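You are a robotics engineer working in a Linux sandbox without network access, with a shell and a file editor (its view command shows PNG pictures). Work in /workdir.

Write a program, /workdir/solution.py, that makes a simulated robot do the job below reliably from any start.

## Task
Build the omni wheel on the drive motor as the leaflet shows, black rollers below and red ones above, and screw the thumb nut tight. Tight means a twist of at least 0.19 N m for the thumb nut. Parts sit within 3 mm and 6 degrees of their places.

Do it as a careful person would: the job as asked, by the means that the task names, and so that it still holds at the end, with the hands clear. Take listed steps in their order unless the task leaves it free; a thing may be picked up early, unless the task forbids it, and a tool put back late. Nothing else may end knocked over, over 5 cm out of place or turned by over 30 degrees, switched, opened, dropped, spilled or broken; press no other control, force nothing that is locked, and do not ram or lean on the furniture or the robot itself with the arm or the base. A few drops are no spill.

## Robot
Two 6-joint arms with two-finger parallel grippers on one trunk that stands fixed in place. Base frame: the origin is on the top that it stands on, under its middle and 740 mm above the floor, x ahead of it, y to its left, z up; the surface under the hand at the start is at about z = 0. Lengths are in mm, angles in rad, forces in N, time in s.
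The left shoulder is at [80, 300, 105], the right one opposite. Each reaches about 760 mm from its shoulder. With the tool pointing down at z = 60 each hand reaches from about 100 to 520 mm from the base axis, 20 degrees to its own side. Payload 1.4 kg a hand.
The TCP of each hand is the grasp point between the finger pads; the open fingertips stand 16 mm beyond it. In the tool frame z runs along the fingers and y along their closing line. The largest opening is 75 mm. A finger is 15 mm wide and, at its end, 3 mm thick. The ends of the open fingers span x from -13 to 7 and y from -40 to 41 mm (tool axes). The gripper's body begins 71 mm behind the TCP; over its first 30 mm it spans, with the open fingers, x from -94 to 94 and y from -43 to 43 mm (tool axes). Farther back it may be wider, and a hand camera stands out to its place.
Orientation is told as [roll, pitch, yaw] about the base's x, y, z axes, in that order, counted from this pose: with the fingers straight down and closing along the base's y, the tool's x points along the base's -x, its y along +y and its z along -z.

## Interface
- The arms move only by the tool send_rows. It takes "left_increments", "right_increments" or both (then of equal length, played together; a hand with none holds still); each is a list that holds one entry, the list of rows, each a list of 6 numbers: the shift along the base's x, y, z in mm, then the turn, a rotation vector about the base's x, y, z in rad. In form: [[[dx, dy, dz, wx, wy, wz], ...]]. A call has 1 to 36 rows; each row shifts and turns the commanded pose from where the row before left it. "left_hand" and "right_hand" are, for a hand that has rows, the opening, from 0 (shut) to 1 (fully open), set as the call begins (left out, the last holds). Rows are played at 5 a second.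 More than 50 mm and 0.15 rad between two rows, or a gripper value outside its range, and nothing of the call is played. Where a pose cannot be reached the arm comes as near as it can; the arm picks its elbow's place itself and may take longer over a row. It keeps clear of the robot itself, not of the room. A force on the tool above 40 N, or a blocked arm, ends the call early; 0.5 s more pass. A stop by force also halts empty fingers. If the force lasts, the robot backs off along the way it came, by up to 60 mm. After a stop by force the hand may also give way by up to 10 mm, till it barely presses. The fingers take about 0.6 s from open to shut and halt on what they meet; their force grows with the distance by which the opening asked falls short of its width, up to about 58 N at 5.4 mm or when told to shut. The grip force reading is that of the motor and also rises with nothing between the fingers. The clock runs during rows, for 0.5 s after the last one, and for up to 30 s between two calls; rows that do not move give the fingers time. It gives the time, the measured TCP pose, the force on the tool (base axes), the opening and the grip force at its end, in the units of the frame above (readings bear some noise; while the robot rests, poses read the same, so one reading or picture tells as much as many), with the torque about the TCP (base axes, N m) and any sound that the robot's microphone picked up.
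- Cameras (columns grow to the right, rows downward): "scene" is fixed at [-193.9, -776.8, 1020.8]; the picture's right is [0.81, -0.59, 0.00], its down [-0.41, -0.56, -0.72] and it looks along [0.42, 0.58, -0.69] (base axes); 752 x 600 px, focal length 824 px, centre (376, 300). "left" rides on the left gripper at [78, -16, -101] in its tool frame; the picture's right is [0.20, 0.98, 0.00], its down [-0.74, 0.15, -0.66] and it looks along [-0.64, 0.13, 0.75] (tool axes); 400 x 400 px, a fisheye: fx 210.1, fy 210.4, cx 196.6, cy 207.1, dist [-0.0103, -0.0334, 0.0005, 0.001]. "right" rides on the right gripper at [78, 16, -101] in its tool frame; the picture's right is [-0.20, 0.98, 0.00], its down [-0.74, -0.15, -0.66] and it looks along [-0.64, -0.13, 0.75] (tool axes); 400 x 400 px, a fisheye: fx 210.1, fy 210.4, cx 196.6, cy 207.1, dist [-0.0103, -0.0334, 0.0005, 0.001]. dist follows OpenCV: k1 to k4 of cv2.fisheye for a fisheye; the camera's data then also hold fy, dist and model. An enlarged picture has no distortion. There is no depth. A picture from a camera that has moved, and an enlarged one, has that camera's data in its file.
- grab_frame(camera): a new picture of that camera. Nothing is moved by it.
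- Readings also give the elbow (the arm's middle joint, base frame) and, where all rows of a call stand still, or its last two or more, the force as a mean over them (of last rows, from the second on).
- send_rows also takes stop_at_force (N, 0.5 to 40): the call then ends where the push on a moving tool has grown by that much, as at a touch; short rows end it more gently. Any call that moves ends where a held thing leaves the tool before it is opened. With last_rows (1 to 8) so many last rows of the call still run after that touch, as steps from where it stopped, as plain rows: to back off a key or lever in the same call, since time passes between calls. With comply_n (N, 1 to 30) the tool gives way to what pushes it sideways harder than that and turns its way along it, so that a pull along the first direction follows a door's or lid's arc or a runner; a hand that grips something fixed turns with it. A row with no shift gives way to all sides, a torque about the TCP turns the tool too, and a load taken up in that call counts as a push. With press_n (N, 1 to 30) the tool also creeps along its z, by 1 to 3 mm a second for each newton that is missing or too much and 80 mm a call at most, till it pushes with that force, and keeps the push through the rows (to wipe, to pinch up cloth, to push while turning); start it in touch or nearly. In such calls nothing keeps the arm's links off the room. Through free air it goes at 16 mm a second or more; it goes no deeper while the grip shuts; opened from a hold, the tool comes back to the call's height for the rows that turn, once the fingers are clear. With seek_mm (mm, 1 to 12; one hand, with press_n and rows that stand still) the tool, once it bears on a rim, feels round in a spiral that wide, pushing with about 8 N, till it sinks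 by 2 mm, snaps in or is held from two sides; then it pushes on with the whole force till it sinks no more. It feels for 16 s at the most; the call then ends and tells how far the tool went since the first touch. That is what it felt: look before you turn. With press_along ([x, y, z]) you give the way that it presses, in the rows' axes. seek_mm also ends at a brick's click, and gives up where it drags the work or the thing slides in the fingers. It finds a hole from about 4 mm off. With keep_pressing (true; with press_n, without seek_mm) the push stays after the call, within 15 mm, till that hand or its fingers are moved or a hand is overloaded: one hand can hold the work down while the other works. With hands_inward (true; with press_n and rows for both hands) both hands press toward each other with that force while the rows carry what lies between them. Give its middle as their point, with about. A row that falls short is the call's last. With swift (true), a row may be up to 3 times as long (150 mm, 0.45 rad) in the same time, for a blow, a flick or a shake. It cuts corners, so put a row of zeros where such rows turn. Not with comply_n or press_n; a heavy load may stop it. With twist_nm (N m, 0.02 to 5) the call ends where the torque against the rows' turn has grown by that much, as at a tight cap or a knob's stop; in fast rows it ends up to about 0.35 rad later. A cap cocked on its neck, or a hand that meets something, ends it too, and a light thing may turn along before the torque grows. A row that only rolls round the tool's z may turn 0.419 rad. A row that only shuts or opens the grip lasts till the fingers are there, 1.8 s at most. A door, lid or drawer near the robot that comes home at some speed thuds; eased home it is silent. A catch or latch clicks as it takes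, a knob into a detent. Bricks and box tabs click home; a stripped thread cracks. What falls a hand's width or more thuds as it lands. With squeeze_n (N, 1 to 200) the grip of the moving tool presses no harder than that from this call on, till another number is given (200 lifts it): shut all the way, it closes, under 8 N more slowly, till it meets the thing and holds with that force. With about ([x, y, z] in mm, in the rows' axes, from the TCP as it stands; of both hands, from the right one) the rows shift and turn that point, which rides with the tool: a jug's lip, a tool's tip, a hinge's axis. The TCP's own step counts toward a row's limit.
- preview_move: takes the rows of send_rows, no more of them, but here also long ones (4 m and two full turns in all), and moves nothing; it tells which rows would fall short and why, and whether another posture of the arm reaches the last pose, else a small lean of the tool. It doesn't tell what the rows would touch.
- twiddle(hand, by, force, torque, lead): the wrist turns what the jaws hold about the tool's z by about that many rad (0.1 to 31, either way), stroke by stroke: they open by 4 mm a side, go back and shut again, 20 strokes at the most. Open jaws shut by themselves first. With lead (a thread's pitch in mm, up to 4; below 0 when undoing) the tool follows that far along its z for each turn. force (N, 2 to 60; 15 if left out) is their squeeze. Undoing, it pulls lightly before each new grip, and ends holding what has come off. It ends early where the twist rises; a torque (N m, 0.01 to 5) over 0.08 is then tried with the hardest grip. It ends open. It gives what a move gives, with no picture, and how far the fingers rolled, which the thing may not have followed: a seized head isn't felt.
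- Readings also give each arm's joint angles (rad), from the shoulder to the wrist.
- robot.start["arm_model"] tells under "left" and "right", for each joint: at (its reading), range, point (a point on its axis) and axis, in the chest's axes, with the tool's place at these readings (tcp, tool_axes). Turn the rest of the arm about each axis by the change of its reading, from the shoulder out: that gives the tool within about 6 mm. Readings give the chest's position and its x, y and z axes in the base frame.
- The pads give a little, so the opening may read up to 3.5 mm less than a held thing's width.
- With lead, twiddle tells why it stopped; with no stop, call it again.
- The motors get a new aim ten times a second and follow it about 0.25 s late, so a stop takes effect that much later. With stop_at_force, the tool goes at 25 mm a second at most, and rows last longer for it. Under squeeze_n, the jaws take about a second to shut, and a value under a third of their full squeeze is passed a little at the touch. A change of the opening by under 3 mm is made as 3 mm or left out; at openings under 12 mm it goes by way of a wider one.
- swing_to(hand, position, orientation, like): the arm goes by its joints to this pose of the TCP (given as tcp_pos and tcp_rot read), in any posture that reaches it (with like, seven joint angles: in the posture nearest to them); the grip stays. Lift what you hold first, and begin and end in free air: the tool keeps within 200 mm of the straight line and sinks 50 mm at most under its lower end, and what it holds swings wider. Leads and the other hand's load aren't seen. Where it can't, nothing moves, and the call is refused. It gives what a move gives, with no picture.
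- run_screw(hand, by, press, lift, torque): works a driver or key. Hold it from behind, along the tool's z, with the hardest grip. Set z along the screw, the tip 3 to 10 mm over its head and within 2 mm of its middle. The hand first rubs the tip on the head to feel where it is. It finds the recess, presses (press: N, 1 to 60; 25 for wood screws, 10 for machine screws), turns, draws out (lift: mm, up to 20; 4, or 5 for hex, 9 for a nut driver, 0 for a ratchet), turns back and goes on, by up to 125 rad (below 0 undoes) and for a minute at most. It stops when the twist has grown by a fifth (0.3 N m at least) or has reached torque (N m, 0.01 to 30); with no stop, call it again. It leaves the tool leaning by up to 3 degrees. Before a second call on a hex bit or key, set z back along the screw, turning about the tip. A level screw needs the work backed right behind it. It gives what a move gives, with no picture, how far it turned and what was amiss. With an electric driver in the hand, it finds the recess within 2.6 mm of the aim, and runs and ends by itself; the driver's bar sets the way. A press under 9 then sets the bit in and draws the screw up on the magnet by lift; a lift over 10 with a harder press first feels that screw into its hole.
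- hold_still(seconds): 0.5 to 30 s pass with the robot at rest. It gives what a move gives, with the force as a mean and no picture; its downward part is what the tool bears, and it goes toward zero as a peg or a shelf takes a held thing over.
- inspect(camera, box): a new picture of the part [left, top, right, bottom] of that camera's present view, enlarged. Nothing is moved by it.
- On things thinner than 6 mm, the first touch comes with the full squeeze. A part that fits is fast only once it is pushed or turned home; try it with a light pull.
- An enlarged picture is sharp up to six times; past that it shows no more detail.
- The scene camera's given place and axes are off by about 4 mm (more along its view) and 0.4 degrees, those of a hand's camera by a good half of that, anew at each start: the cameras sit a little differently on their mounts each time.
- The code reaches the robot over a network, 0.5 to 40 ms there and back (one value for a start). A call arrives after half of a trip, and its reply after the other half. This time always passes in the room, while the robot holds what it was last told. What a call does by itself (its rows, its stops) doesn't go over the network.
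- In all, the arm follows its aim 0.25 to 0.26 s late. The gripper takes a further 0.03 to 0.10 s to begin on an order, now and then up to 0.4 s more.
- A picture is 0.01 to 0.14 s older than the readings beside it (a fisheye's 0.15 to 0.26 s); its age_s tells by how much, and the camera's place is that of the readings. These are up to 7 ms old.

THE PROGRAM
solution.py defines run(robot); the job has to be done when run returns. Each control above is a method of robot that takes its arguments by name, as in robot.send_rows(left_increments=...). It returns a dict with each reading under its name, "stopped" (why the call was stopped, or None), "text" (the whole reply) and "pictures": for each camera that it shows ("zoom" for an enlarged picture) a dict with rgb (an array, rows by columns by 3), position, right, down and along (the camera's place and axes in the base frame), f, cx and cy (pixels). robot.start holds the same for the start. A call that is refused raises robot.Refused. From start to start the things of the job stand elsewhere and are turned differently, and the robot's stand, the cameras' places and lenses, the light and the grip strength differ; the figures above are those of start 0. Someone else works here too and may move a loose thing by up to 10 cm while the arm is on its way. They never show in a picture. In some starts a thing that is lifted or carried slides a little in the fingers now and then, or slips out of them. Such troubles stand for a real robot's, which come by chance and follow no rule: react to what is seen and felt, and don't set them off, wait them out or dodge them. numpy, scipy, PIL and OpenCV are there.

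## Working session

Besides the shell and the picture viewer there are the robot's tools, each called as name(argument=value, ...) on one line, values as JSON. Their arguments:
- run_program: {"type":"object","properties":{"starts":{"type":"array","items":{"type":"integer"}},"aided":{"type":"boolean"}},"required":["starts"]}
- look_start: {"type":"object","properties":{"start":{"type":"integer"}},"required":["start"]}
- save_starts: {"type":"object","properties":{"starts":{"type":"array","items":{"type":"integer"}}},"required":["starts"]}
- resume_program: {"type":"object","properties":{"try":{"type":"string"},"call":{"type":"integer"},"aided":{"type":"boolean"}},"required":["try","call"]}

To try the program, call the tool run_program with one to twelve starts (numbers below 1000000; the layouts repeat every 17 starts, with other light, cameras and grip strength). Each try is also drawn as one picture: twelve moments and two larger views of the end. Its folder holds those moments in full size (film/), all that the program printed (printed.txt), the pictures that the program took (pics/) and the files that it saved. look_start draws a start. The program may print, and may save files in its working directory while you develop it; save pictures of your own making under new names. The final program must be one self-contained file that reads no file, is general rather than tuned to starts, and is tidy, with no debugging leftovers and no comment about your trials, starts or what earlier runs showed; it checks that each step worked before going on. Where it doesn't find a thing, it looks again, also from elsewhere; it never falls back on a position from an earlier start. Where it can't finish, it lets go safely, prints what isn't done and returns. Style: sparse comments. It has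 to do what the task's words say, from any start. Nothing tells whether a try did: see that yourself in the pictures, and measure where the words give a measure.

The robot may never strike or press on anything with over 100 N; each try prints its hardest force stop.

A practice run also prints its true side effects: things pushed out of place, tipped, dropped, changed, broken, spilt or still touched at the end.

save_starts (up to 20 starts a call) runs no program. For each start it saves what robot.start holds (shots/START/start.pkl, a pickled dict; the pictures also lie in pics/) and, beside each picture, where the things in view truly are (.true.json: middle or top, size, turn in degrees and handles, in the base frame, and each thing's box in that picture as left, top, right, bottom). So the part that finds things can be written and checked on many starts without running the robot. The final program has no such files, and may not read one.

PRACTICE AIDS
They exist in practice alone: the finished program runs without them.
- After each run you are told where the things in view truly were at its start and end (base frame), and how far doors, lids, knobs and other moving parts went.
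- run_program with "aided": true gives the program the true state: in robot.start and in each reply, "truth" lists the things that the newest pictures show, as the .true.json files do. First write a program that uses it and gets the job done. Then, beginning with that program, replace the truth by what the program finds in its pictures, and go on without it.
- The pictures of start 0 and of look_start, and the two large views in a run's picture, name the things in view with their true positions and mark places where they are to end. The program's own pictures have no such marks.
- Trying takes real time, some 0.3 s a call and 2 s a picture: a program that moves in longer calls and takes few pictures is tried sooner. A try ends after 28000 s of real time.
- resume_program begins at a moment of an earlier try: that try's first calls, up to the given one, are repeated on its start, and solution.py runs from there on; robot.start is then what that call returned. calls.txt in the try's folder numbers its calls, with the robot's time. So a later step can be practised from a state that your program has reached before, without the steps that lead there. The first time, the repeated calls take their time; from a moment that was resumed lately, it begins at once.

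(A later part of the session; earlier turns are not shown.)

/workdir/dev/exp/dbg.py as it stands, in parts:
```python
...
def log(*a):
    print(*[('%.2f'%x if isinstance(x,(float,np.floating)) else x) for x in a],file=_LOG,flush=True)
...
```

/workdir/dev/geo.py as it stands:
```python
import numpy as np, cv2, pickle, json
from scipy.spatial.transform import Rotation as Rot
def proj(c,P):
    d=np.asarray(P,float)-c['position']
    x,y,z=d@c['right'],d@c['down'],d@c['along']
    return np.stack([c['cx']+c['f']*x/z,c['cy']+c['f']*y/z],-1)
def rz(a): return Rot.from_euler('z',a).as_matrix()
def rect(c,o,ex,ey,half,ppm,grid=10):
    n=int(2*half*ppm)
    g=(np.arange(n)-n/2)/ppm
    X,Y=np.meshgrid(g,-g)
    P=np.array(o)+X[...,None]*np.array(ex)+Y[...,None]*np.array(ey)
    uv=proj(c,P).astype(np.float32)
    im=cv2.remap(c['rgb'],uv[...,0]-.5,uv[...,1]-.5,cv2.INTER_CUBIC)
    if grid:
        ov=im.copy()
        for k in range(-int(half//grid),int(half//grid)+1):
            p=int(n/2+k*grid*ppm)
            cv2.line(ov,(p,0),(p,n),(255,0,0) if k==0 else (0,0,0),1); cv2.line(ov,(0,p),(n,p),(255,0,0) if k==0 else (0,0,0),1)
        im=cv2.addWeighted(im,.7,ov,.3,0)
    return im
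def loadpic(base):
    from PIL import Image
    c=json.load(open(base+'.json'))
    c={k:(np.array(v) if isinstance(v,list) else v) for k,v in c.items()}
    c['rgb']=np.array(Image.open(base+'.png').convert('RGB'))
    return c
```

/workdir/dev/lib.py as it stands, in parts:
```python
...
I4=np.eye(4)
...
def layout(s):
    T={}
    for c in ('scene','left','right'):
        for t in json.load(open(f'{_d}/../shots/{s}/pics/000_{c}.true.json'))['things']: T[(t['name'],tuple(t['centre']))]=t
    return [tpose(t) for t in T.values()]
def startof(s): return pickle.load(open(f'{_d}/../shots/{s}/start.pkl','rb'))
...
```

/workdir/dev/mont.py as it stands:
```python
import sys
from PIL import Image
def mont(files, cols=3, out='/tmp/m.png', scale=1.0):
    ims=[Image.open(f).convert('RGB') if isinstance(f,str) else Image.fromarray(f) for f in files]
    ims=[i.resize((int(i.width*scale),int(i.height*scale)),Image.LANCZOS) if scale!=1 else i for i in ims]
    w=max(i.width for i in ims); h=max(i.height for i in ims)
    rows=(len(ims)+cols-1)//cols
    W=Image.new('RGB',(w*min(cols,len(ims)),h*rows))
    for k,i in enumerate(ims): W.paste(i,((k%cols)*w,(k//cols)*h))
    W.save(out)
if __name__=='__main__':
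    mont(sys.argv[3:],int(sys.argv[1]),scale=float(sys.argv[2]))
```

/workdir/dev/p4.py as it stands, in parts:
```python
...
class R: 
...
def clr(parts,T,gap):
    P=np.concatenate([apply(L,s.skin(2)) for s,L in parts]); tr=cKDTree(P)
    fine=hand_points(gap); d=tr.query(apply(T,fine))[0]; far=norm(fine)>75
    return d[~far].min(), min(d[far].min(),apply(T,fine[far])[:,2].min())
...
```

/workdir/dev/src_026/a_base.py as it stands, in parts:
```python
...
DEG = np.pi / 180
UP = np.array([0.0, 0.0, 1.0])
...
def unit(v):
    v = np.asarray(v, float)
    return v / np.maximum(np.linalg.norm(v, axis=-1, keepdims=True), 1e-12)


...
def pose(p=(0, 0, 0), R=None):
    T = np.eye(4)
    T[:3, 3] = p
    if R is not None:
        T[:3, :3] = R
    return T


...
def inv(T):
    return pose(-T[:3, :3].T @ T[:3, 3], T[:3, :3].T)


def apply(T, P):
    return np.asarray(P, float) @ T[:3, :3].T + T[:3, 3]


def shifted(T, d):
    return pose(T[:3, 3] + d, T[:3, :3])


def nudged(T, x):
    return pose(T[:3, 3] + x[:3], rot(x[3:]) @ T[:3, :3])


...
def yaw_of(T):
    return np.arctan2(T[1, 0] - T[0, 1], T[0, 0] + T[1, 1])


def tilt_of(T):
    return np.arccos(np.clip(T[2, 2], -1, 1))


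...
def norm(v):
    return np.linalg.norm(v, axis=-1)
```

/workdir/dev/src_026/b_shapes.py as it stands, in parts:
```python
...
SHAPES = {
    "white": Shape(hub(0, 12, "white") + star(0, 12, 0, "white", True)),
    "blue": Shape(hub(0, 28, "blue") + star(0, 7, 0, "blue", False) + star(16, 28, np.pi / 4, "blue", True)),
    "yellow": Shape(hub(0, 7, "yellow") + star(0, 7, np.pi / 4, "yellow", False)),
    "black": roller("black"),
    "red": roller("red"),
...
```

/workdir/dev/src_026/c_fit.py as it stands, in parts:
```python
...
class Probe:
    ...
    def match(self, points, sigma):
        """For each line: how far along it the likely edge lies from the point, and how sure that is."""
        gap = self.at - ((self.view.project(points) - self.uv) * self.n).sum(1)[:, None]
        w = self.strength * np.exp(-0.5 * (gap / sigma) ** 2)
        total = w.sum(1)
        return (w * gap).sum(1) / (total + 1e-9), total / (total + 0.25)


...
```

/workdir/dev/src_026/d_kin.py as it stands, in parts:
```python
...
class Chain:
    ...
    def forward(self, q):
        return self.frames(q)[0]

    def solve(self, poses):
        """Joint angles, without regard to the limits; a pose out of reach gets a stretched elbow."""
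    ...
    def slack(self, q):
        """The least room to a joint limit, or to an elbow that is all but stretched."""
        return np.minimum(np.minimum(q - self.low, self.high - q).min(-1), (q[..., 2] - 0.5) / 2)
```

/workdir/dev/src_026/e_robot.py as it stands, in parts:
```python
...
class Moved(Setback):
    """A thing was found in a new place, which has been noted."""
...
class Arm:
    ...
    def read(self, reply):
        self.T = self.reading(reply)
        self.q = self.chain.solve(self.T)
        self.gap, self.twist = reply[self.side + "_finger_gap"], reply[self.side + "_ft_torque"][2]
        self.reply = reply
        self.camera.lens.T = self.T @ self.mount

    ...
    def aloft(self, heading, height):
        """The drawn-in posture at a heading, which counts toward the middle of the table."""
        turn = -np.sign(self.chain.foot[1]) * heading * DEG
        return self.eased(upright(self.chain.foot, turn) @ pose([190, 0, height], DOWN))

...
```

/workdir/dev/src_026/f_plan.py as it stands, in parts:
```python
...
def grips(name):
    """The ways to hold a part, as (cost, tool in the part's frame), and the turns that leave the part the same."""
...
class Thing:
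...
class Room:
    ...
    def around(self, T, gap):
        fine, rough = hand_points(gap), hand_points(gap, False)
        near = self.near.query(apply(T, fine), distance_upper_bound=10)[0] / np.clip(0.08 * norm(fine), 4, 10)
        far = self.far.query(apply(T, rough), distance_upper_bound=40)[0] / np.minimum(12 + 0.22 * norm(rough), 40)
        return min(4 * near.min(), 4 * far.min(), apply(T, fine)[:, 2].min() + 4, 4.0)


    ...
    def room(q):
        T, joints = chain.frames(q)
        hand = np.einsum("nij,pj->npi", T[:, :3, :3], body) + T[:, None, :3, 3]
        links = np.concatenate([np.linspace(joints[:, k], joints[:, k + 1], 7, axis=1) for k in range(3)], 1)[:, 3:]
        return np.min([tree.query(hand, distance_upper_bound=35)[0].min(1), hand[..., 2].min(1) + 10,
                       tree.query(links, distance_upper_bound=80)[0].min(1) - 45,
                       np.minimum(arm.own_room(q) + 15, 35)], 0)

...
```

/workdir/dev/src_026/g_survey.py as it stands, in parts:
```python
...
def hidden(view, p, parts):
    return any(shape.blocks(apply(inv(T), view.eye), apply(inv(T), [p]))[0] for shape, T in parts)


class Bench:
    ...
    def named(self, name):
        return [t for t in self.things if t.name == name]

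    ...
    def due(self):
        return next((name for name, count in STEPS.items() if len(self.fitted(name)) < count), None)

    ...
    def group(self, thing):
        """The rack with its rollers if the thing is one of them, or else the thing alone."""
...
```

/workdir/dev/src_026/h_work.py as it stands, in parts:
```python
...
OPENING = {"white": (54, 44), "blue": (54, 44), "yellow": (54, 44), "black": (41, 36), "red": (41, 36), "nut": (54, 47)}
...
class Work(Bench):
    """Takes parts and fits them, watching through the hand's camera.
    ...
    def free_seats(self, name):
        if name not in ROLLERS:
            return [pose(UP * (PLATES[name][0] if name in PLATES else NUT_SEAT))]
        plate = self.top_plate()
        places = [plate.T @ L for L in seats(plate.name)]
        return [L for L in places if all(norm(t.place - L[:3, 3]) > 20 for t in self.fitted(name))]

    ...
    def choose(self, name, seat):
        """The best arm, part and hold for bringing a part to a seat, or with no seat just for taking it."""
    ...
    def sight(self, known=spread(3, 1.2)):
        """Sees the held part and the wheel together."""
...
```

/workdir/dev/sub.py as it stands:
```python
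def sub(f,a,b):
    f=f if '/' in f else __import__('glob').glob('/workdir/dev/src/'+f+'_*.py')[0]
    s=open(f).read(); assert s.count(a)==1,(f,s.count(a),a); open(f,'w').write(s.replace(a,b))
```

```bash
cd /workdir/dev; cat > ed.py <<'EOF'
from sub import sub
sub('c','if name in ("blue", "red", "yellow"):','if name in ("blue", "red", "yellow", "brass"):')
sub('f','''        near = self.near.query(apply(T, fine), distance_upper_bound=10)[0] / np.clip(0.08 * norm(fine), 4, 10)
''','''        P, margin = apply(T, fine), np.clip(0.1 * norm(fine) - 5, 0, 10)
        near = np.minimum(self.near.query(P, distance_upper_bound=14)[0], P[:, 2] + 4 * (margin == 0)) - margin
''')
sub('f','''        return min(4 * near.min(), 4 * far.min(), apply(T, fine)[:, 2].min() + 4, 4.0)''','''        return min(near.min(), 4 * far.min(), 4.0)''')
sub('e','''        if reached and not extra and gap != 0:
''','''        if reached and not extra and gap != 0 and np.abs(self.q - b).max() < 0.035:
''')
sub('h','''                q = arm.chain.solve(nudged(lowered, np.r_[miss, turn]) @ inv(arm.load.T))
''','''                q = arm.chain.solve(nudged(lowered, np.r_[miss, turn]) @ inv(arm.load.T))
                if arm.chain.slack(q) < -0.06:
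                    raise Moved("the seat is out of reach with this hold")
''')
EOF
python3 ed.py; (python3 p4.py 0 1 2 3 4 5 6 7 8 > /tmp/p4a.txt &  python3 p4.py 9 10 11 12 13 14 15 16 > /tmp/p4b.txt; wait); cat /tmp/p4a.txt /tmp/p4b.txt
```

```text
0 whL20/0 blR15/1 blR10/0 blR10/0 blR15/0 blL20/1 reR15/2 reR10/0 reR10/0 reR10/0 yeL20/1 nuL25/1 9s
1 whL15/1 blR15/1 blR20/2 blR10/0 blR10/0 blL15/1 reL25/1 reR15/1 reR10/0 reR10/0 yeL15/1 nuL20/0 15s
2 whL15/0 blL10/0 blL5/0 blL25/1 blR10/1 blL15/1 reL15/1 reL20/1 reL5/1 reL25/1 yeL15/0 nuL5/6 10s
3 whL25/0 blR15/1 blR10/0 blR15/0 blL40/4 blL30/1 reR10/1 reR10/0 reR5/1 reR25/1 yeR25/0 nuR15/0 11s
4 whL15/0 blR15/2 blR15/0 blR10/0 blR10/0 blL20/1 reR15/2 reR15/0 reR10/0 reR10/0 yeR15/0 nuR20/0 8s
5 whR20/1 blR15/0 blR10/0 blR10/0 blR20/0 blL35/3 reR15/2 reR10/0 reR10/0 reR20/0 yeR35/2 nuR20/0 5s
6 whL15/0 blL20/1 blL10/1 blL30/2 blR20/1 blL15/1 reR15/1 reL25/2 reR25/2 reR25/1 yeL15/1 nuL30/1 17s
7 whL15/0 blL10/0 blL35/2 blR15/1 blR10/0 blL15/1 reL10/1 reL25/1 reR25/2 reR10/0 yeL15/1 nuL15/0 14s
8 whL25/1 blR15/1 blR10/0 blR10/0 blR10/0 blL30/2 reR15/1 reR10/0 reR10/0 reR10/0 yeL30/2 nuR15/1 5s
9 whL20/0 blL30/1 blR15/1 blR10/0 blR10/0 blL20/1 reL30/2 reR20/1 reR15/0 reR10/0 yeL15/1 nuL25/5 14s
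10 whL35/2 blL35/4 blR25/2 blL15/1 blL15/0 blL50/11 reR45/4[c12,56] reL25/2 reL25/1 reL5/0 yeR50/10[c13,54] nuR45/5[c15,66] 10s
11 whL15/0 blL20/1 blL30/2 blR10/1 blR20/0 blL20/1 reL30/1 reR15/1 reR15/0 reR25/1 yeL15/1 nuL25/1 12s
12 whL15/0 blL45/4 blR10/1 blR10/0 blR10/0 blL20/1 reR15/2 reR15/0 reR10/0 reR10/0 yeL20/1 nuL25/1 16s
13 whL15/3 blR10/1 blR10/0 blR10/0 blR20/1 blL20/1 reR10/1 reR10/0 reR10/0 reR15/0 yeL15/1 nuL30/1 11s
14 whL20/0 blR15/1 blR10/0 blR10/0 blR20/0 blL25/2 reR15/1 reR10/0 reR10/0 reR10/0 yeL20/1 nuL30/2 8s
15 whL30/1 blL20/11 blR25/2 blR20/0 blR10/0 blL40/4 reL45/8[c10,45] reR40/4 reR15/0 reR15/0 yeL35/3 nuL40/3 19s
16 whL15/0 blL15/1 blL35/2 blR15/1 blR10/0 blL20/1 reL35/2 reR30/2 reR15/0 reR10/0 yeL15/1 nuR30/2 16s
```

```bash
cd /workdir/dev; cat > p5.py <<'EOF'
# plans from the surveyed poses of earlier runs, jittered
from lib import *
import sys,glob
exec(open('p4.py').read().split('for s in map')[0])
rng=np.random.default_rng(1)
for a_ in sys.argv[1:]:
  d=glob.glob('../runs/'+a_)[0]; s=int(a_.split('start')[1])%17
  f=sorted(glob.glob(d+'/survey*.pkl'),key=lambda x:int(x.split('survey')[-1][:-4]))[0]
  M,th=pickle.load(open(f,'rb'))
  for k in range(4):
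    r=R(); r.start=startof(s); w=Work(r); t0=time.time()
    J=lambda: pose(np.r_[rng.normal(0,8*(k>0),2),0]); Jr=J()
    w.motor=J()@M; w.things=[Thing(n,(Jr if n in('rack','black','red') else J() if n!='mast' else I4)@T) for n,T in th]
    for a in w.arms: a.q=a.aloft(-25,320); a.T=a.chain.forward(a.q)
    out=[]
    while w.due():
        n=w.due(); p=max((w.choose(n,S) for S in w.free_seats(n)),key=lambda p:p.cost)
        if not p.arm:
            p=w.choose(n,None); out.append(n+' NONE'+('' if p.arm else '!!!')); w.wheel.append(Thing(n,w.free_seats(n)[0]))
            if p.arm: w.things.remove(p.thing)
            continue
        w.arm=a=p.arm; G=p.thing.T@p.turn@p.tool
        c1=clr([t.part for t in w.group(p.thing)],G,OPENING[n][0])
        eye=(G@a.mount)[:3,3]; hid=hidden(type('V',(),{'eye':eye}),p.thing.place+5*UP,[t.part for t in w.group(p.thing) if t is not p.thing and t.name!='rack'])
        w.things.remove(p.thing)
        w.wheel.append(Thing(n,p.seat))
        out.append('%s%s%.0f/%.0f'%(n[:2],a.side[0].upper(),np.arcsin(-p.tool[2,0])/DEG,p.cost)+('[c%.0f]'%c1[1] if c1[1]<16 else '')+'HID'*bool(hid))
    print(a_[-3:],*out,'%.0fs'%(time.time()-t0),flush=True)
EOF
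(python3 p5.py 026_start168 026_start151 > /tmp/p4a.txt 2>&1 &  python3 p5.py 026_start163 026_start146 026_start148 > /tmp/p4b.txt 2>&1; wait); cat /tmp/p4a.txt /tmp/p4b.txt
```

```text
168 whL30/1 black NONE blR25/2 blR20/0 blR10/0 blL40/4 reL45/10[c10] reR40/4 reR20/0 reR20/0 yeL35/3 nuL40/3 21s
168 whL30/1 black NONE blR25/2 blR20/0 blR10/0 blL40/4 reL45/9[c10] reR40/4 reR20/0 reR20/0 yeL35/3 nuL40/3 22s
168 whL35/2 black NONE blR30/2 blR20/0 blR15/0 blL45/5 reR35/12 reR40/3 reR20/0 reR20/0 yeR45/4 nuR35/3 19s
168 whL30/1 blL25/10 blR25/2 blR20/0 blR10/0 blL40/4 reR40/10 reR40/3 reR20/0 reR15/0 yeL35/3 nuL40/3 21s
151 whL30/1 blL20/11 blR25/2 blR20/0 blR10/0 blL40/4 reL45/8[c10] reR40/4 reR15/0 reR15/0 yeL35/3 nuL40/3 19s
151 whL30/1 blL25/10 blR25/2 blR20/0 blR10/0 blL35/3 reR35/8 reR40/3 reR15/0 reR15/0 yeL35/3 nuL35/3 16s
151 whL30/1 black NONE blR25/2 blR20/0 blR10/0 blL40/4 reR35/7 reR35/3 reR20/0 reR15/0 yeL35/3 nuL35/3 13s
151 whL30/1 blL20/8 blR25/2 blR20/0 blR10/0 blL35/3 reL45/7[c10] reR40/4 reR15/0 reR15/0 yeL35/3 nuL35/3 19s
163 whL35/2 blL35/3 blR25/2 blL10/1 blL15/0 blL50/10[c16] reR45/4[c12] reL25/2 reL25/1 reL10/0 yellow NONE!!! nuR45/6[c15] 12s
163 whL35/2 blL35/3 blR25/2 blL10/1 blL15/0 blL50/7[c16] reR45/4[c12] reL25/2 reL25/1 reL10/0 yeR40/9 nuR45/5[c15] 9s
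163 whL35/2 blL40/4[c15] blR25/2 blL15/1 blL15/0 blue NONE!!! reR45/5[c12] reL25/2 reL25/1 reL10/0 yellow NONE!!! nuR45/6[c15] 8s
163 whL35/2 blL35/3 blR25/2 blL10/1 blL15/0 blL50/12[c16] reR45/4[c12] reL25/2 reL25/1 reL5/0 yellow NONE!!! nuR45/6[c15] 9s
146 whL35/2 blL35/3 blR25/2 blL10/1 blL20/1 blL50/11 reR40/4 reL25/2 reL25/1 reL5/0 yeR45/9 nuR45/5[c15] 9s
146 whL35/5 blL35/3 blR25/2 blL10/1 blL15/0 blL50/12 reR40/4 reL25/2 reL25/1 reL5/1 yellow NONE!!! nuR45/6[c15] 13s
146 whL35/3 blL35/3 blR25/2 blL10/1 blL15/0 blL50/10 reR40/4 reL25/2 reL25/1 reL10/0 yellow NONE!!! nuR45/5[c15] 11s
146 whL35/2 blL35/3 blR25/2 blL10/1 blL20/1 blue NONE!!! reR40/4 reL25/2 reL25/1 reL10/0 yellow NONE!!! nuR45/6[c15] 10s
148 whL20/0 blL10/4 blR15/1 blR10/0 blR10/0 blL20/1 reR15/3 reR20/1 reR10/0 reR10/0 yeL20/1 nuL25/1 12s
148 whL20/0 blL10/5 blR15/1 blR10/0 blR10/0 blL20/1 reR15/2 reR15/0 reR10/0 reR10/0 yeL20/1 nuL25/1 12s
148 whL20/0 blL45/5[c10] blR15/1 blR10/0 blR10/0 blL20/1 reR15/3 reR20/1 reR10/0 reR10/0 yeL20/1 nuL25/1 11s
148 whL20/0 blL45/5 blR15/1 blR10/0 blR10/0 blL20/1 reR15/2 reR15/0 reR10/0 reR10/0 yeL20/1 nuL25/1 9s
```

```bash
cd /workdir/dev; cat > p6.py <<'EOF'
from lib import *
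import sys,glob
exec(open('p4.py').read().split('for s in map')[0])
r=R(); r.start=startof(10); w=Work(r); L=layout(10)
for n,T in L:
    if n=='motor': w.motor=T
    elif n in SHAPES: w.things.append(Thing(n,T))
for name,side in (('blue',0),('yellow',1)):
    t=w.named(name)[0]; arm=w.arms[side]; room=w.room([t]); print(name,t.place,'yaw',yaw_of(t.T)/DEG,'tilt',tilt_of(t.T)/DEG,'r',norm((t.place-arm.chain.foot)[:2]), 'heading',np.arctan2(*(t.place-arm.chain.foot)[1::-1])/DEG)
    for c,tool in grips(name)[0][-5:]:
        Gs=np.array([t.T@S@tool for _,S in grips(name)[1]]); sl=arm.slack(Gs); i=sl.argmax(); G=Gs[i]
        print(' pitch %.0f'%(np.arcsin(np.clip(norm(tool[:2,2]),0,1))/DEG),'q',arm.chain.solve(G),'slack %.3f %.3f'%(sl[i],arm.slack((pose(20*UP)@G)[None])[0]),'free %.1f'%room.around(G,54),np.round(clr([t.part],G,54),1), 'eye z %.0f'%(G@arm.mount)[2,3])
print(arm.chain.low,arm.chain.high)
for d in sorted(glob.glob('../runs/02[1-6]_start*')):
    s=int(d.split('start')[1])
    if s%17!=10: continue
    for f in sorted(glob.glob(d+'/survey*.pkl'),key=lambda x:int(x.split('survey')[-1][:-4]))[:1]:
        M,th=pickle.load(open(f,'rb')); print(d[-12:],*[(n,T[:3,3].round(),round(yaw_of(T)/DEG),round(tilt_of(T)/DEG)) for n,T in th if n in('blue','yellow')])
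EOF
python3 p6.py; grep -h "PLAN yellow\|PLAN blue\|spot yellow\|spot blue" $(for s in 10 27 44 61 78 95 112 129 146 163; do ls ../runs/02[1-6]_start$s/log.txt 2>/dev/null; done) | cut -c1-120
```

```text
blue [694. 124.   0.] yaw 43.0 tilt 0.0 r 657.7829733278294 heading -15.519448406068198
 pitch 35 q [ 0.17  1.3   0.24  1.5   0.97 -1.4 ] slack -0.130 -0.130 free 4.0 [ 7.7 51.7] eye z 76
 pitch 40 q [ 0.15  1.31  0.24  1.49  0.88 -1.42] slack -0.130 -0.130 free 4.0 [ 7.5 42.6] eye z 65
 pitch 45 q [0.31 1.22 0.42 0.74 1.76 0.2 ] slack -0.040 -0.130 free 3.7 [ 7.5 30.9] eye z 53
 pitch 50 q [0.32 1.03 0.83 0.42 1.78 0.18] slack 0.165 0.127 free 2.7 [ 6.7 19.2] eye z 42
 pitch 55 q [0.32 0.95 1.04 0.21 1.8  0.17] slack 0.269 0.244 free -0.6 [6.2 7.5] eye z 30
yellow [ 666.  -149.    14.5] yaw -172.0 tilt 0.0 r 624.335358601449 heading 13.996179608741162
 pitch 35 q [0.33 1.29 0.24 1.24 2.07 0.88] slack -0.130 -0.130 free 4.0 [ 7.7 47.7] eye z 70
 pitch 40 q [0.35 1.29 0.24 1.18 2.14 0.87] slack -0.130 -0.130 free 4.0 [ 7.5 36.1] eye z 59
 pitch 45 q [ 0.14  1.16  0.54  0.83  1.05 -0.62] slack 0.019 -0.124 free 2.8 [ 7.1 24.4] eye z 47
 pitch 50 q [ 0.12  1.03  0.83  0.59  0.99 -0.59] slack 0.164 0.126 free 2.1 [ 6.3 12.7] eye z 36
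 pitch 55 q [ 0.1   0.96  1.01  0.4   0.93 -0.55] slack 0.255 0.228 free -7.1 [5.8 1. ] eye z 24
[-2.58 -1.54  0.03 -1.54  0.03 -2.06] [3.02 2.06 3.05 1.54 3.11 2.06]
/021_start61 ('blue', array([693., 127.,  -1.]), 43, 0) ('yellow', array([ 665., -147.,   13.]), 8, 0)
/022_start78 ('blue', array([699., 123.,  -2.]), 43, 0) ('yellow', array([ 671., -152.,   10.]), 8, 0)
/022_start95 ('yellow', array([ 670., -148.,   14.]), 8, 0) ('blue', array([708., 133.,   4.]), 44, 1)
023_start112 ('yellow', array([ 667., -147.,   11.]), 8, 0) ('blue', array([705., 136.,   4.]), 44, 1)
024_start112 ('yellow', array([ 668., -147.,   11.]), 8, 0) ('blue', array([706., 134.,   4.]), 44, 1)
024_start129 ('blue', array([699., 125.,   6.]), 43, 0) ('yellow', array([ 672., -149.,   19.]), 8, 0)
025_start112 ('yellow', array([ 668., -147.,   11.]), 8, 0)
026_start146 ('blue', array([688., 123.,  -2.]), 43, 0) ('yellow', array([ 659., -150.,   10.]), 8, 0)
026_start163 ('blue', array([690., 135.,  -4.]), 44, 0) ('yellow', array([ 665., -139.,    9.]), 8, 0)
PLAN blue 10.48 left pitch 50.00 [-5.2 -5.2 36.1] [ 0.  0. 92.]
spot blue 0.76 581 [ 8.  -4.5  7.9 -0.9 -2.3  0.9]
PLAN yellow 11.56 right pitch 50.00 [-5.2 -5.2 15.1] [  0.   0. 120.]
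spot yellow 0.88 472 [ 6.5 -2.8  1.1 -0.7 -1.9  1.3]
PLAN blue 12.68 left pitch 50.00 [-5.4 -5.4 37.3] [ 0.  0. 92.]
spot blue 0.81 580 [ 1.5  0.1  7.3 -0.  -1.9  1. ]
PLAN yellow 9.66 right pitch 50.00 [-5.4 -5.4 16.3] [  0.   0. 120.]
spot yellow 0.80 463 [ 1.7  4.   4.9 -0.6 -2.3  1.4]
PLAN blue 8.24 left pitch 55.00 [-5.3 -5.3 36.6] [ 0.  0. 92.]
spot blue 0.78 576 [ -8.2 -12.7   2.8  -1.5  -0.9   0.3]
PLAN yellow 9.82 right pitch 50.00 [-5.4 -5.4 16.3] [  0.   0. 120.]
spot yellow 0.86 470 [ 2.2  0.   1.5 -0.8 -1.8  1.6]
PLAN blue 8.39 left pitch 55.00 [-5.3 -5.3 36.6] [ 0.  0. 92.]
spot blue 0.79 570 [ -7.9 -10.9   2.5  -1.6  -0.7   0.4]
PLAN yellow 13.25 right pitch 50.00 [-5.4 -5.4 16.3] [  0.   0. 120.]
spot yellow 0.84 460 [ 3.8  0.9  4.9 -0.8 -2.4  1.8]
PLAN yellow 2.09 left pitch 30.00 [-4.1 -4.1 18.4] [  0.   0. 120.]
spot yellow 0.13 486 [12.  19.5 -7.5  2.6 -6.6 -3.9]
PLAN yellow 4.56 left pitch 30.00 [-4.1 -4.1 18.4] [  0.   0. 120.]
spot yellow 0.15 481 [ 8.3 -6.2 -4.9  0.9  6.  -5.2]
PLAN yellow 4.80 right pitch 40.00 [-4.7 -4.7 17.5] [  0.   0. 120.]
spot yellow 0.26 460 [-22.5   0.6   2.5  -0.   -8.2  -1.1]
PLAN yellow 2.67 left pitch 30.00 [-4.1 -4.1 18.4] [  0.   0. 120.]
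spot yellow 0.11 518 [ -0.5  32.5 -14.2   6.6  -2.6   6.2]
PLAN yellow 4.87 left pitch 40.00 [-4.7 -4.7 17.5] [  0.   0. 120.]
spot yellow 0.08 519 [-13.2  25.6  -4.9  -2.5   1.5  -0.4]
PLAN yellow 6.82 left pitch 35.00 [-4.4 -4.4 18. ] [  0.   0. 120.]
spot yellow 0.16 461 [ 4.  -1.9 -5.3 14.5  0.2  9.5]
PLAN yellow 6.46 left pitch 40.00 [-4.7 -4.7 17.5] [  0.   0. 120.]
spot yellow 0.12 496 [ 9.  17.9 -7.8 -2.  -3.8  2.1]
PLAN yellow 9.40 left pitch 35.00 [-4.4 -4.4 18. ] [  0.   0. 120.]
spot yellow 0.11 425 [-28.4  47.6  -5.6  11.3   0.   -1.7]
PLAN yellow 10.37 left pitch 30.00 [-4.1 -4.1 18.4] [  0.   0. 120.]
spot yellow 0.18 435 [-12.5   2.2  -7.5  18.4  -1.2  -3. ]
PLAN yellow 13.59 right pitch 50.00 [-5.4 -5.4 16.3] [  0.   0. 120.]
spot yellow 0.84 463 [ 4.7  2.2  3.8 -0.7 -2.3  1.9]
PLAN yellow 12.30 right pitch 50.00 [-5.4 -5.4 16.3] [  0.   0. 120.]
spot yellow 0.84 462 [ 5.7  1.2  5.8 -0.3 -2.4  1.7]
PLAN blue 10.47 left pitch 55.00 [-5.3 -5.3 36.6] [ 0.  0. 92.]
spot blue 0.81 578 [ 0.7 -2.4  0.6 -0.8 -1.7  1. ]
PLAN yellow 13.37 right pitch 50.00 [-5.4 -5.4 16.3] [  0.   0. 120.]
spot yellow 0.87 476 [-1.1  2.1 -2.6 -0.7 -2.1  1.3]
PLAN blue 11.93 left pitch 50.00 [-5.4 -5.4 37.3] [ 0.  0. 92.]
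spot blue 0.83 575 [11.5 -0.3  9.7 -0.9 -2.4  1.2]
PLAN yellow 8.65 right pitch 50.00 [-5.4 -5.4 16.3] [  0.   0. 120.]
spot yellow 0.85 453 [11.6  3.4  5.9 -0.7 -2.4  1.7]
PLAN blue 8.53 left pitch 50.00 [-5.4 -5.4 37.3] [ 0.  0. 92.]
spot blue 0.81 589 [ 10.3 -13.6  11.3  -0.5  -2.2   0.6]
PLAN yellow 10.75 right pitch 50.00 [-5.4 -5.4 16.3] [  0.   0. 120.]
spot yellow 0.88 472 [  7.9 -10.1   7.4  -0.7  -2.5   1. ]
```

```bash
cd /workdir/dev; cat > ed.py <<'EOF'
from sub import sub
sub('f','''        P, margin = apply(T, fine), np.clip(0.1 * norm(fine) - 5, 0, 10)
        near = np.minimum(self.near.query(P, distance_upper_bound=14)[0], P[:, 2] + 4 * (margin == 0)) - margin
''','''        near = self.near.query(apply(T, fine), distance_upper_bound=14)[0] - np.clip(0.1 * norm(fine) - 5, 0, 10)
''')
sub('f','''        return min(near.min(), 4 * far.min(), 4.0)''','''        return min(near.min(), 4 * far.min(), apply(T, fine)[:, 2].min() + 4, 4.0)''')
EOF
python3 ed.py; python3 p6.py | head -12;  (python3 p5.py 026_start163 022_start95 > /tmp/p4a.txt 2>&1 &  python3 p5.py 026_start146 024_start129 > /tmp/p4b.txt 2>&1; wait); cat /tmp/p4a.txt /tmp/p4b.txt
```

```text
blue [694. 124.   0.] yaw 43.0 tilt 0.0 r 657.7829733278294 heading -15.519448406068198
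 pitch 35 q [ 0.17  1.3   0.24  1.5   0.97 -1.4 ] slack -0.130 -0.130 free 4.0 [ 7.7 51.7] eye z 76
 pitch 40 q [ 0.15  1.31  0.24  1.49  0.88 -1.42] slack -0.130 -0.130 free 4.0 [ 7.5 42.6] eye z 65
 pitch 45 q [0.31 1.22 0.42 0.74 1.76 0.2 ] slack -0.040 -0.130 free 3.7 [ 7.5 30.9] eye z 53
 pitch 50 q [0.32 1.03 0.83 0.42 1.78 0.18] slack 0.165 0.127 free 2.7 [ 6.7 19.2] eye z 42
 pitch 55 q [0.32 0.95 1.04 0.21 1.8  0.17] slack 0.269 0.244 free 2.0 [6.2 7.5] eye z 30
yellow [ 666.  -149.    14.5] yaw -172.0 tilt 0.0 r 624.335358601449 heading 13.996179608741162
 pitch 35 q [0.33 1.29 0.24 1.24 2.07 0.88] slack -0.130 -0.130 free 4.0 [ 7.7 47.7] eye z 70
 pitch 40 q [0.35 1.29 0.24 1.18 2.14 0.87] slack -0.130 -0.130 free 4.0 [ 7.5 36.1] eye z 59
 pitch 45 q [ 0.14  1.16  0.54  0.83  1.05 -0.62] slack 0.019 -0.124 free 2.8 [ 7.1 24.4] eye z 47
 pitch 50 q [ 0.12  1.03  0.83  0.59  0.99 -0.59] slack 0.164 0.126 free 2.1 [ 6.3 12.7] eye z 36
 pitch 55 q [ 0.1   0.96  1.01  0.4   0.93 -0.55] slack 0.255 0.228 free 1.4 [5.8 1. ] eye z 24
163 whL35/2 blL35/3 blR25/2 blL10/1 blL15/0 blL50/10[c16] reR45/4[c12] reL25/2 reL25/1 reL10/0 yeR50/11[c7] nuR45/5[c15] 7s
163 whL35/2 blL35/3 blR25/2 blL10/1 blL15/0 blL50/7[c16] reR45/4[c12] reL25/2 reL25/1 reL10/0 yeR50/8[c7] nuR45/5[c15] 6s
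163 whL35/2 blL40/4[c15] blR25/2 blL15/1 blL15/0 blue NONE!!! reR45/5[c12] reL25/2 reL25/1 reL10/0 yellow NONE!!! nuR45/6[c15] 6s
163 whL35/2 blL35/3 blR25/2 blL10/1 blL15/0 blL50/12[c16] reR45/4[c12] reL25/2 reL25/1 reL5/0 yeR50/11[c7] nuR45/5[c15] 9s
t95 whL35/2 blL40/4[c15] blR25/2 blL15/1 blL20/1 blL55/10[c9] reR45/5[c12] reL25/2 reL25/1 reL5/1 yeR50/10[c12] nuR50/5[c3] 10s
t95 whL35/4 blL35/3 blR25/2 blL10/1 blL15/1 blL55/14[c9] reR45/4[c12] reL25/2 reL25/1 reL10/1 yeR50/10[c12] nuR50/5[c3] 10s
t95 whL35/2 blL40/4[c15] blR25/2 blL15/1 blL15/0 blL55/9[c9] reR45/4[c12] reL25/2 reL25/1 reL5/0 yellow NONE!!! nuR45/6[c15] 10s
t95 whL35/2 blL35/3 blR25/2 blL10/1 blL25/1 blL50/11 reR45/4[c12] reL25/2 reL25/1 reL5/0 yeR55/10[c-0] nuR50/5[c3] 10s
146 whL35/2 blL35/3 blR25/2 blL10/1 blL20/1 blL50/11 reR40/4 reL25/2 reL25/1 reL5/0 yeR50/9[c9] nuR45/5[c15] 8s
146 whL35/2 blL35/3 blR25/2 blL10/1 blL20/1 blL50/8 reR40/4 reL25/2 reL25/1 reL10/0 yeR40/6 nuR45/5[c15] 7s
146 whL35/2 blL40/4[c15] blR25/2 blL15/1 blL15/1 blue NONE!!! reR45/5[c12] reL30/2 reL25/1 reL5/1 yeR50/13[c9] nuR45/5[c15] 6s
146 whL35/2 blL35/3 blR25/2 blL10/1 blL20/1 blL50/13 reR40/4 reL25/2 reL25/1 reL5/1 yeR50/10[c9] nuR45/5[c15] 9s
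129 whL35/3 blL40/4[c15] blR25/2 blL15/1 blL15/0 blL55/11[c13] reR45/4[c12] reL25/2 reL25/1 reL5/1 yeR50/13 nuR45/5[c15] 12s
129 whL35/5 blL35/3 blR25/2 blL10/1 blL10/0 blL55/12[c13] reR45/4[c12] reL25/2 reL25/1 reL10/1 yellow NONE!!! nuR45/6[c15] 11s
129 whL35/3 blL35/3 blR25/2 blL10/1 blL10/0 blL55/11[c13] reR45/4[c12] reL25/2 reL25/1 reL5/0 yellow NONE!!! nuR45/6[c15] 10s
129 whL40/3 blL35/3 blR25/2 blL10/1 blL15/0 blue NONE!!! reR45/4[c12] reL25/2 reL25/1 reL5/0 yellow NONE!!! nuR50/6[c3] 10s
```

```bash
cd /workdir/dev; cat > ed.py <<'EOF'
from sub import sub
sub('f','''        near = self.near.query(apply(T, fine), distance_upper_bound=14)[0] - np.clip(0.1 * norm(fine) - 5, 0, 10)
''','''        near = self.near.query(apply(T, fine), distance_upper_bound=16)[0] - 6 * (fine[:, 2] < -80)
        near = near / np.clip(0.08 * norm(fine), 4, 10)
''')
sub('f','''        return min(near.min(), 4 * far.min(),''','''        return min(4 * near.min(), 4 * far.min(),''')
EOF
python3 ed.py; cat > p7.py <<'EOF'
from lib import *
import sys,glob
exec(open('p4.py').read().split('for s in map')[0])
r=R(); r.start=startof(10); w=Work(r); L=layout(10)
for n,T in L:
    if n=='motor': w.motor=T
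    elif n in SHAPES: w.things.append(Thing(n,T))
for name,side in (('blue',0),('yellow',1)):
    t=w.named(name)[0]; arm=w.arms[side]; T0=t.T; out=unit((t.place-arm.chain.foot)*[1,1,0]); lat=np.cross(UP,out)
    print(name,'rows radial -10..40; cols lateral -20..20')
    for dr in range(-10,41,5):
        row=[]
        for dl in (-20,-10,0,10,20):
            t.T=shifted(T0,dr*out+dl*lat); p=w.choose(name,None)
            row.append('%s%2.0f/%2.0f'%(p.arm.side[0],np.arcsin(norm(p.tool[:2,2]))/DEG,p.cost) if p.arm else '  --  ')
        print('%3d'%dr,*row)
    t.T=T0
EOF
python3 p7.py
```

```text
blue rows radial -10..40; cols lateral -20..20
-10 l50/10 l50/10 l50/ 8 l50/ 7 l50/ 6
 -5 l50/10 l50/ 9 l50/ 8 l50/ 7 l50/ 6
  0 l50/ 9 l50/ 8 l50/ 8 l50/ 7 l50/ 6
  5 l50/ 9 l50/ 9 l50/ 8 l50/ 7 l50/ 7
 10 l55/11 l50/ 9 l50/ 9 l55/ 8 l55/ 8
 15 l55/10 l55/ 9 l55/ 8 l55/ 8 l55/ 8
 20 l55/10 l55/ 9 l55/ 8 l55/ 8 l55/ 8
 25 l55/10 l55/ 9 l55/ 9 l55/ 9 l55/ 9
 30   --     --   l55/10 l55/10 l55/10
 35   --     --     --     --     --  
 40   --     --     --     --     --  
yellow rows radial -10..40; cols lateral -20..20
-10 r55/ 9 r55/ 9 r45/ 9 r45/11 r45/13
 -5 r55/10 r55/10 r50/10 r50/12 r45/13
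  0 r55/11 r50/14 r50/10 r50/11   --  
  5   --   r50/14 r50/11 r50/12 r50/15
 10   --   r55/17 r50/11 r55/12 r55/14
 15   --   r55/17 r55/13 r55/11 r55/13
 20   --   r55/17 r55/13 r55/11 r55/13
 25   --   r55/18 r55/14 r55/11 r55/12
 30   --     --     --     --   r55/13
 35   --     --     --     --     --  
 40   --     --     --     --     --  
```

```bash
cd /workdir; python3 - <<'EOF'
import glob,re
import numpy as np
for f in sorted(glob.glob('runs/02[1-6]_start*/log.txt')):
    out=[];step=0
    for l in open(f):
        if l.startswith('ADD'): step+=1; cur=l.split()[1]
        m=re.match(r'spot (\w+) (\S+) \d+ \[(.*)\]',l)
        if m:
            v=np.array(m.group(3).split(),float)
            if np.hypot(*v[:2])>40 or abs(v[5])>12: out.append('%s@%s s%s (%.0f,%.0f,y%.0f)'%(m.group(1),cur,m.group(2),v[0],v[1],v[5]))
    if out: print(f.split('/')[1],*out[:4])
EOF
```

```text
021_start55 blue@blue s0.77 (-34,-14,y88)
021_start64 motor@white s0.74 (-18,48,y1) blue@blue s0.77 (24,-32,y-0)
022_start100 motor@blue s0.69 (10,-40,y2)
022_start78 motor@black s0.51 (-6,-3,y89) motor@nut s0.64 (1,-9,y89)
022_start83 black@black s0.52 (-11,-60,y-10) rack@black s0.76 (-13,-41,y2)
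022_start84 white@white s0.71 (-65,2,y0)
023_start106 blue@blue s0.81 (-38,-16,y-1)
023_start107 motor@white s0.79 (9,49,y1)
024_start105 white@white s0.74 (-91,11,y7)
024_start112 yellow@yellow s0.11 (-28,48,y-2)
024_start114 rack@red s0.86 (5,-1,y-180) rack@red s0.80 (-4,8,y-180) rack@red s0.91 (3,-7,y179) rack@red s0.80 (-1,7,y-179)
024_start115 motor@white s0.69 (-14,50,y1)
024_start123 rack@black s0.85 (-8,58,y4)
024_start134 motor@yellow s0.79 (-1,-40,y2)
026_start149 white@white s0.72 (-35,29,y2)
026_start163 white@white s0.69 (-27,-57,y0)
```

```bash
cd /workdir; cat runs/01[89]_start*/log.txt runs/02[0-6]_start*/log.txt 2>/dev/null | grep SETBACK | sed 's/[0-9.]\+/N/g' | cut -c1-110 | sort | uniq -c | sort -rn; ls runs | grep -c "^02[0-6]"
```

```text
     36 SETBACK the motor lies elsewhere
     10 SETBACK the white lies elsewhere
     10 SETBACK the hand does not get to the black
     10 SETBACK the blue lies elsewhere
      9 SETBACK the yellow is not where it was
      9 SETBACK the hand does not get to the nut
      8 SETBACK the yellow is out of sight
      8 SETBACK the white is out of sight
      8 SETBACK the black lies elsewhere
      7 SETBACK the black roller does not go in
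      6 SETBACK the nut is out of sight
      6 SETBACK the motor has been moved
      6 SETBACK the black has been moved
      5 SETBACK the red lies elsewhere
      5 SETBACK the nut lies elsewhere
      4 SETBACK the white needs another hold
      4 SETBACK the white has been moved
      4 SETBACK the nut does not go on the shaft
      4 SETBACK the motor is not where it was
      4 SETBACK the black lies too near the arm for this hold
      4 SETBACK stopped in row N (left hand): the held thing left the tool; the commanded pose is now the measured one
      3 SETBACK the yellow lies elsewhere
      3 SETBACK the blue has been moved
      3 SETBACK the blue does not get over its seat
      3 SETBACK the black needs another hold
      3 SETBACK the black is out of sight
      2 SETBACK the yellow is not gripped
      2 SETBACK the red roller does not go in
      2 SETBACK the red needs another hold
      2 SETBACK the red has been moved
      2 SETBACK the nut has been moved
      2 SETBACK the black does not get over its seat
      2 SETBACK stopped in row N (right hand): the arm was blocked (arm near the robot's body); the commanded pose is 
      1 SETBACK the white does not get over its seat
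      1 SETBACK the red is not where it was
      1 SETBACK the rack is not where it was
      1 SETBACK the nut needs another hold
      1 SETBACK the nut does not go home
      1 SETBACK the nut does not get over its seat
      1 SETBACK the hand does not get to the white
      1 SETBACK the hand does not get to the red
      1 SETBACK the blue needs another hold
      1 SETBACK the blue lies too near the arm for this hold
      1 SETBACK the black is not where it was
      1 SETBACK stopped in row N (right hand): the held thing left the tool; the commanded pose is now the measured on
      1 SETBACK stopped in row N (right hand): the force on the tool passed its limit at N N (the readings are from af
      1 SETBACK stop
      1 SETBACK no blue part is in sight and in reach
62
```

```bash
cd /workdir; grep -l "held thing left" runs/01[89]_start*/log.txt runs/02[0-6]_start*/log.txt; for f in $(grep -l "held thing left" runs/01[89]_start*/log.txt runs/02[0-6]_start*/log.txt); do echo == $f; grep -n "SETBACK\|^ADD\|^PLAN\|^held\|^SURVEY" $f | grep -B3 -A5 "held thing left" | cut -c1-170; done; python3 - <<'EOF'
import glob,re
import numpy as np
# in-hand slides seen at sight()
for f in sorted(glob.glob('runs/02[1-6]_start*/log.txt')):
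    big=[]
    for l in open(f):
        m=re.match(r'held \[(.*)\]',l)
        if m:
            v=np.array(m.group(1).split(),float)
            if np.linalg.norm(v[:3])>4 or np.linalg.norm(v[3:])>6: big.append(v.round().tolist())
    if big: print(f.split('/')[1],big[:3])
EOF
```

```text
runs/018_start34/log.txt
runs/018_start50/log.txt
runs/023_start103/log.txt
runs/024_start129/log.txt
== runs/018_start34/log.txt
57:SURVEY 4s motor [305.7 -60.2] 100.40 ('leaflet', array([674.,   4.,   0.]), -93) ('rack', array([ 401., -291.,    0.]), 63) ('black', array([ 447., -365.,   22.]), 63)
58:PLAN white 0.06 left pitch 20.00 [-4.3  0.  18.7] [ 0.  0. 80.]
69:held [-0.8  0.5 -0.7 -1.3 -1.4 -0.2] 34.00
70:SETBACK stopped in row 5 (left hand): the held thing left the tool; the commanded pose is now the measured one
121:SURVEY 3s motor [305.8 -60.5] 100.42 ('leaflet', array([674.,   4.,   0.]), -93) ('rack', array([ 401., -291.,    0.]), 63) ('black', array([ 447., -366.,   22.]), 63
122:PLAN white 0.70 left pitch 25.00 [-4.5  0.  18.5] [ 0.  0. 80.]
135:held [-1.1  0.1 -0.4 -0.4  1.4 -0.2] 33.80
165:PLAN black 1.01 right pitch 10.00 [-3.7  0.   9.5] [ -0.2 -46.   88.5]
181:held [ 0.8 -0.4  5.7  1.   0.1  0. ] 25.50
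== runs/018_start50/log.txt
66:SURVEY 6s motor [357.2  60.6] 154.65 ('leaflet', array([667., 103.,   0.]), -92) ('rack', array([ 379., -163.,    0.]), 103) ('black', array([ 462., -191.,   22.]), 10
67:PLAN white 0.00 left pitch 15.00 [-4.2  0.  18.7] [ 0.  0. 80.]
79:SETBACK stopped in row 7 (left hand): the held thing left the tool; the commanded pose is now the measured one
139:SURVEY 6s motor [358.6  60.4] 154.78 ('leaflet', array([667., 103.,   0.]), -92) ('rack', array([ 379., -163.,    0.]), 103) ('black', array([ 462., -191.,   22.]), 1
140:PLAN white 0.70 left pitch 25.00 [-4.5  0.  18.5] [ 0.  0. 80.]
156:held [-0.8  0.2  0.8 -0.5  0.3 -0.3] 33.70
190:PLAN black 0.74 left pitch 15.00 [-4.5  0.   9.1] [-46.    0.2  88.5]
205:held [ 0.5 -0.5  1.9 -0.1  0.  -0.8] 25.70
--
342:PLAN black 0.06 right pitch 10.00 [-3.7  0.   9.5] [ 1.  46.  88.5]
353:held [ 0.5 -0.6 -0.7 -0.5 -0.4 -0.6] 25.70
376:PLAN blue 1.06 left pitch 20.00 [-3.1 -3.1 34.7] [ 0.  0. 92.]
386:SETBACK stopped in row 6 (left hand): the held thing left the tool; the commanded pose is now the measured one
438:SURVEY 8s motor [360.7  57.7] -24.28 ('leaflet', array([667., 103.,   0.]), -92) ('rack', array([ 379., -163.,    0.]), 103) ('red', array([ 413., -202.,   22.]), 103
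439:PLAN blue 1.25 left pitch 35.00 [-3.6 -3.6 33.8] [ 0.  0. 92.]
452:held [-0.3  0.3  2.5 -5.8  4.7 -0.4] 34.00
495:PLAN red 0.97 left pitch 20.00 [-5.3  0.   8.7] [ 31.  -33.9 116.5]
511:held [ 0.1 -0.3  2.4 -1.1 -0.5  0.2] 25.70
== runs/023_start103/log.txt
705:held [-1.  -1.2  0.8 -1.1 -0.3  0.9] 32.80
745:ADD nut call 419 t 547.10 cpu 96.28
746:PLAN nut 0.25 left pitch 20.00 [-4.4  0.  23.7] [  0.   0. 127.]
760:SETBACK stopped in row 7 (left hand): the held thing left the tool; the commanded pose is now the measured one
767:SURVEY 1s motor [314.6  36.4] 64.24 ('leaflet', array([647., 107.,   0.]), -85) ('nut', array([436.,  27.,   0.]), 2)
768:ADD nut call 434 t 505.50 cpu 98.06
769:PLAN nut 4.87 left pitch 15.00 [-4.1  0.  23.7] [  0.   0. 127.]
793:held [-1.1  0.2 -0.4 -0.3  0.8  0. ] 34.60
== runs/024_start129/log.txt
215:held [ 0.3  0.  -2.8 -0.2  0.3  0.3] 25.90
263:ADD black call 112 t 163.00 cpu 45.60
264:PLAN black 1.81 right pitch 25.00 [-6.   0.   8.2] [-46.    1.1  88.5]
279:SETBACK stopped in row 5 (right hand): the held thing left the tool; the commanded pose is now the measured one
319:SURVEY 2s motor [483.4  40.5] 104.28 ('leaflet', array([ 457., -385.,    0.]), -179) ('rack', array([ 211., -114.,    0.]), 14) ('black', array([ 186., -198.,   22.])
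320:ADD black call 131 t 169.10 cpu 50.48
321:PLAN black 2.99 right pitch 30.00 [-6.7  0.   7.7] [-46.    1.1  88.5]
337:held [ 0.2  0.1 -0.6 -0.1  0.1 -0. ] 25.70
372:ADD black call 162 t 234.70 cpu 55.57
021_start54 [[-1.0, 0.0, -4.0, -0.0, 1.0, 0.0]]
021_start57 [[0.0, -1.0, -5.0, -0.0, -0.0, 0.0]]
021_start59 [[2.0, -0.0, 0.0, -0.0, 8.0, 0.0]]
021_start60 [[1.0, -0.0, 4.0, -0.0, -0.0, -0.0]]
021_start61 [[-0.0, 0.0, 4.0, 1.0, 2.0, -0.0]]
021_start66 [[0.0, 1.0, -4.0, 1.0, -1.0, -0.0], [0.0, 1.0, -4.0, 0.0, 0.0, -0.0]]
022_start100 [[-7.0, -0.0, 4.0, 0.0, 0.0, 1.0]]
022_start70 [[0.0, 0.0, 4.0, -0.0, -0.0, -0.0]]
022_start83 [[2.0, -1.0, 8.0, 0.0, -0.0, -1.0]]
022_start95 [[1.0, 0.0, -2.0, 0.0, 9.0, -0.0], [-5.0, 1.0, 2.0, -2.0, -6.0, -0.0]]
023_start104 [[-2.0, -0.0, -4.0, -0.0, 1.0, -0.0]]
023_start106 [[0.0, 0.0, 5.0, -0.0, 1.0, -0.0]]
024_start105 [[1.0, 0.0, -5.0, -0.0, -1.0, 0.0]]
024_start112 [[1.0, 0.0, -1.0, -1.0, 10.0, -0.0], [0.0, 1.0, -4.0, -0.0, 0.0, -0.0]]
024_start117 [[0.0, 1.0, -4.0, 0.0, 0.0, 0.0], [0.0, 1.0, -4.0, 0.0, -0.0, -0.0]]
024_start122 [[0.0, 1.0, -5.0, -1.0, -0.0, 0.0]]
024_start129 [[0.0, -0.0, -4.0, -0.0, -0.0, -0.0]]
024_start134 [[1.0, 1.0, -4.0, 1.0, -1.0, -0.0]]
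```

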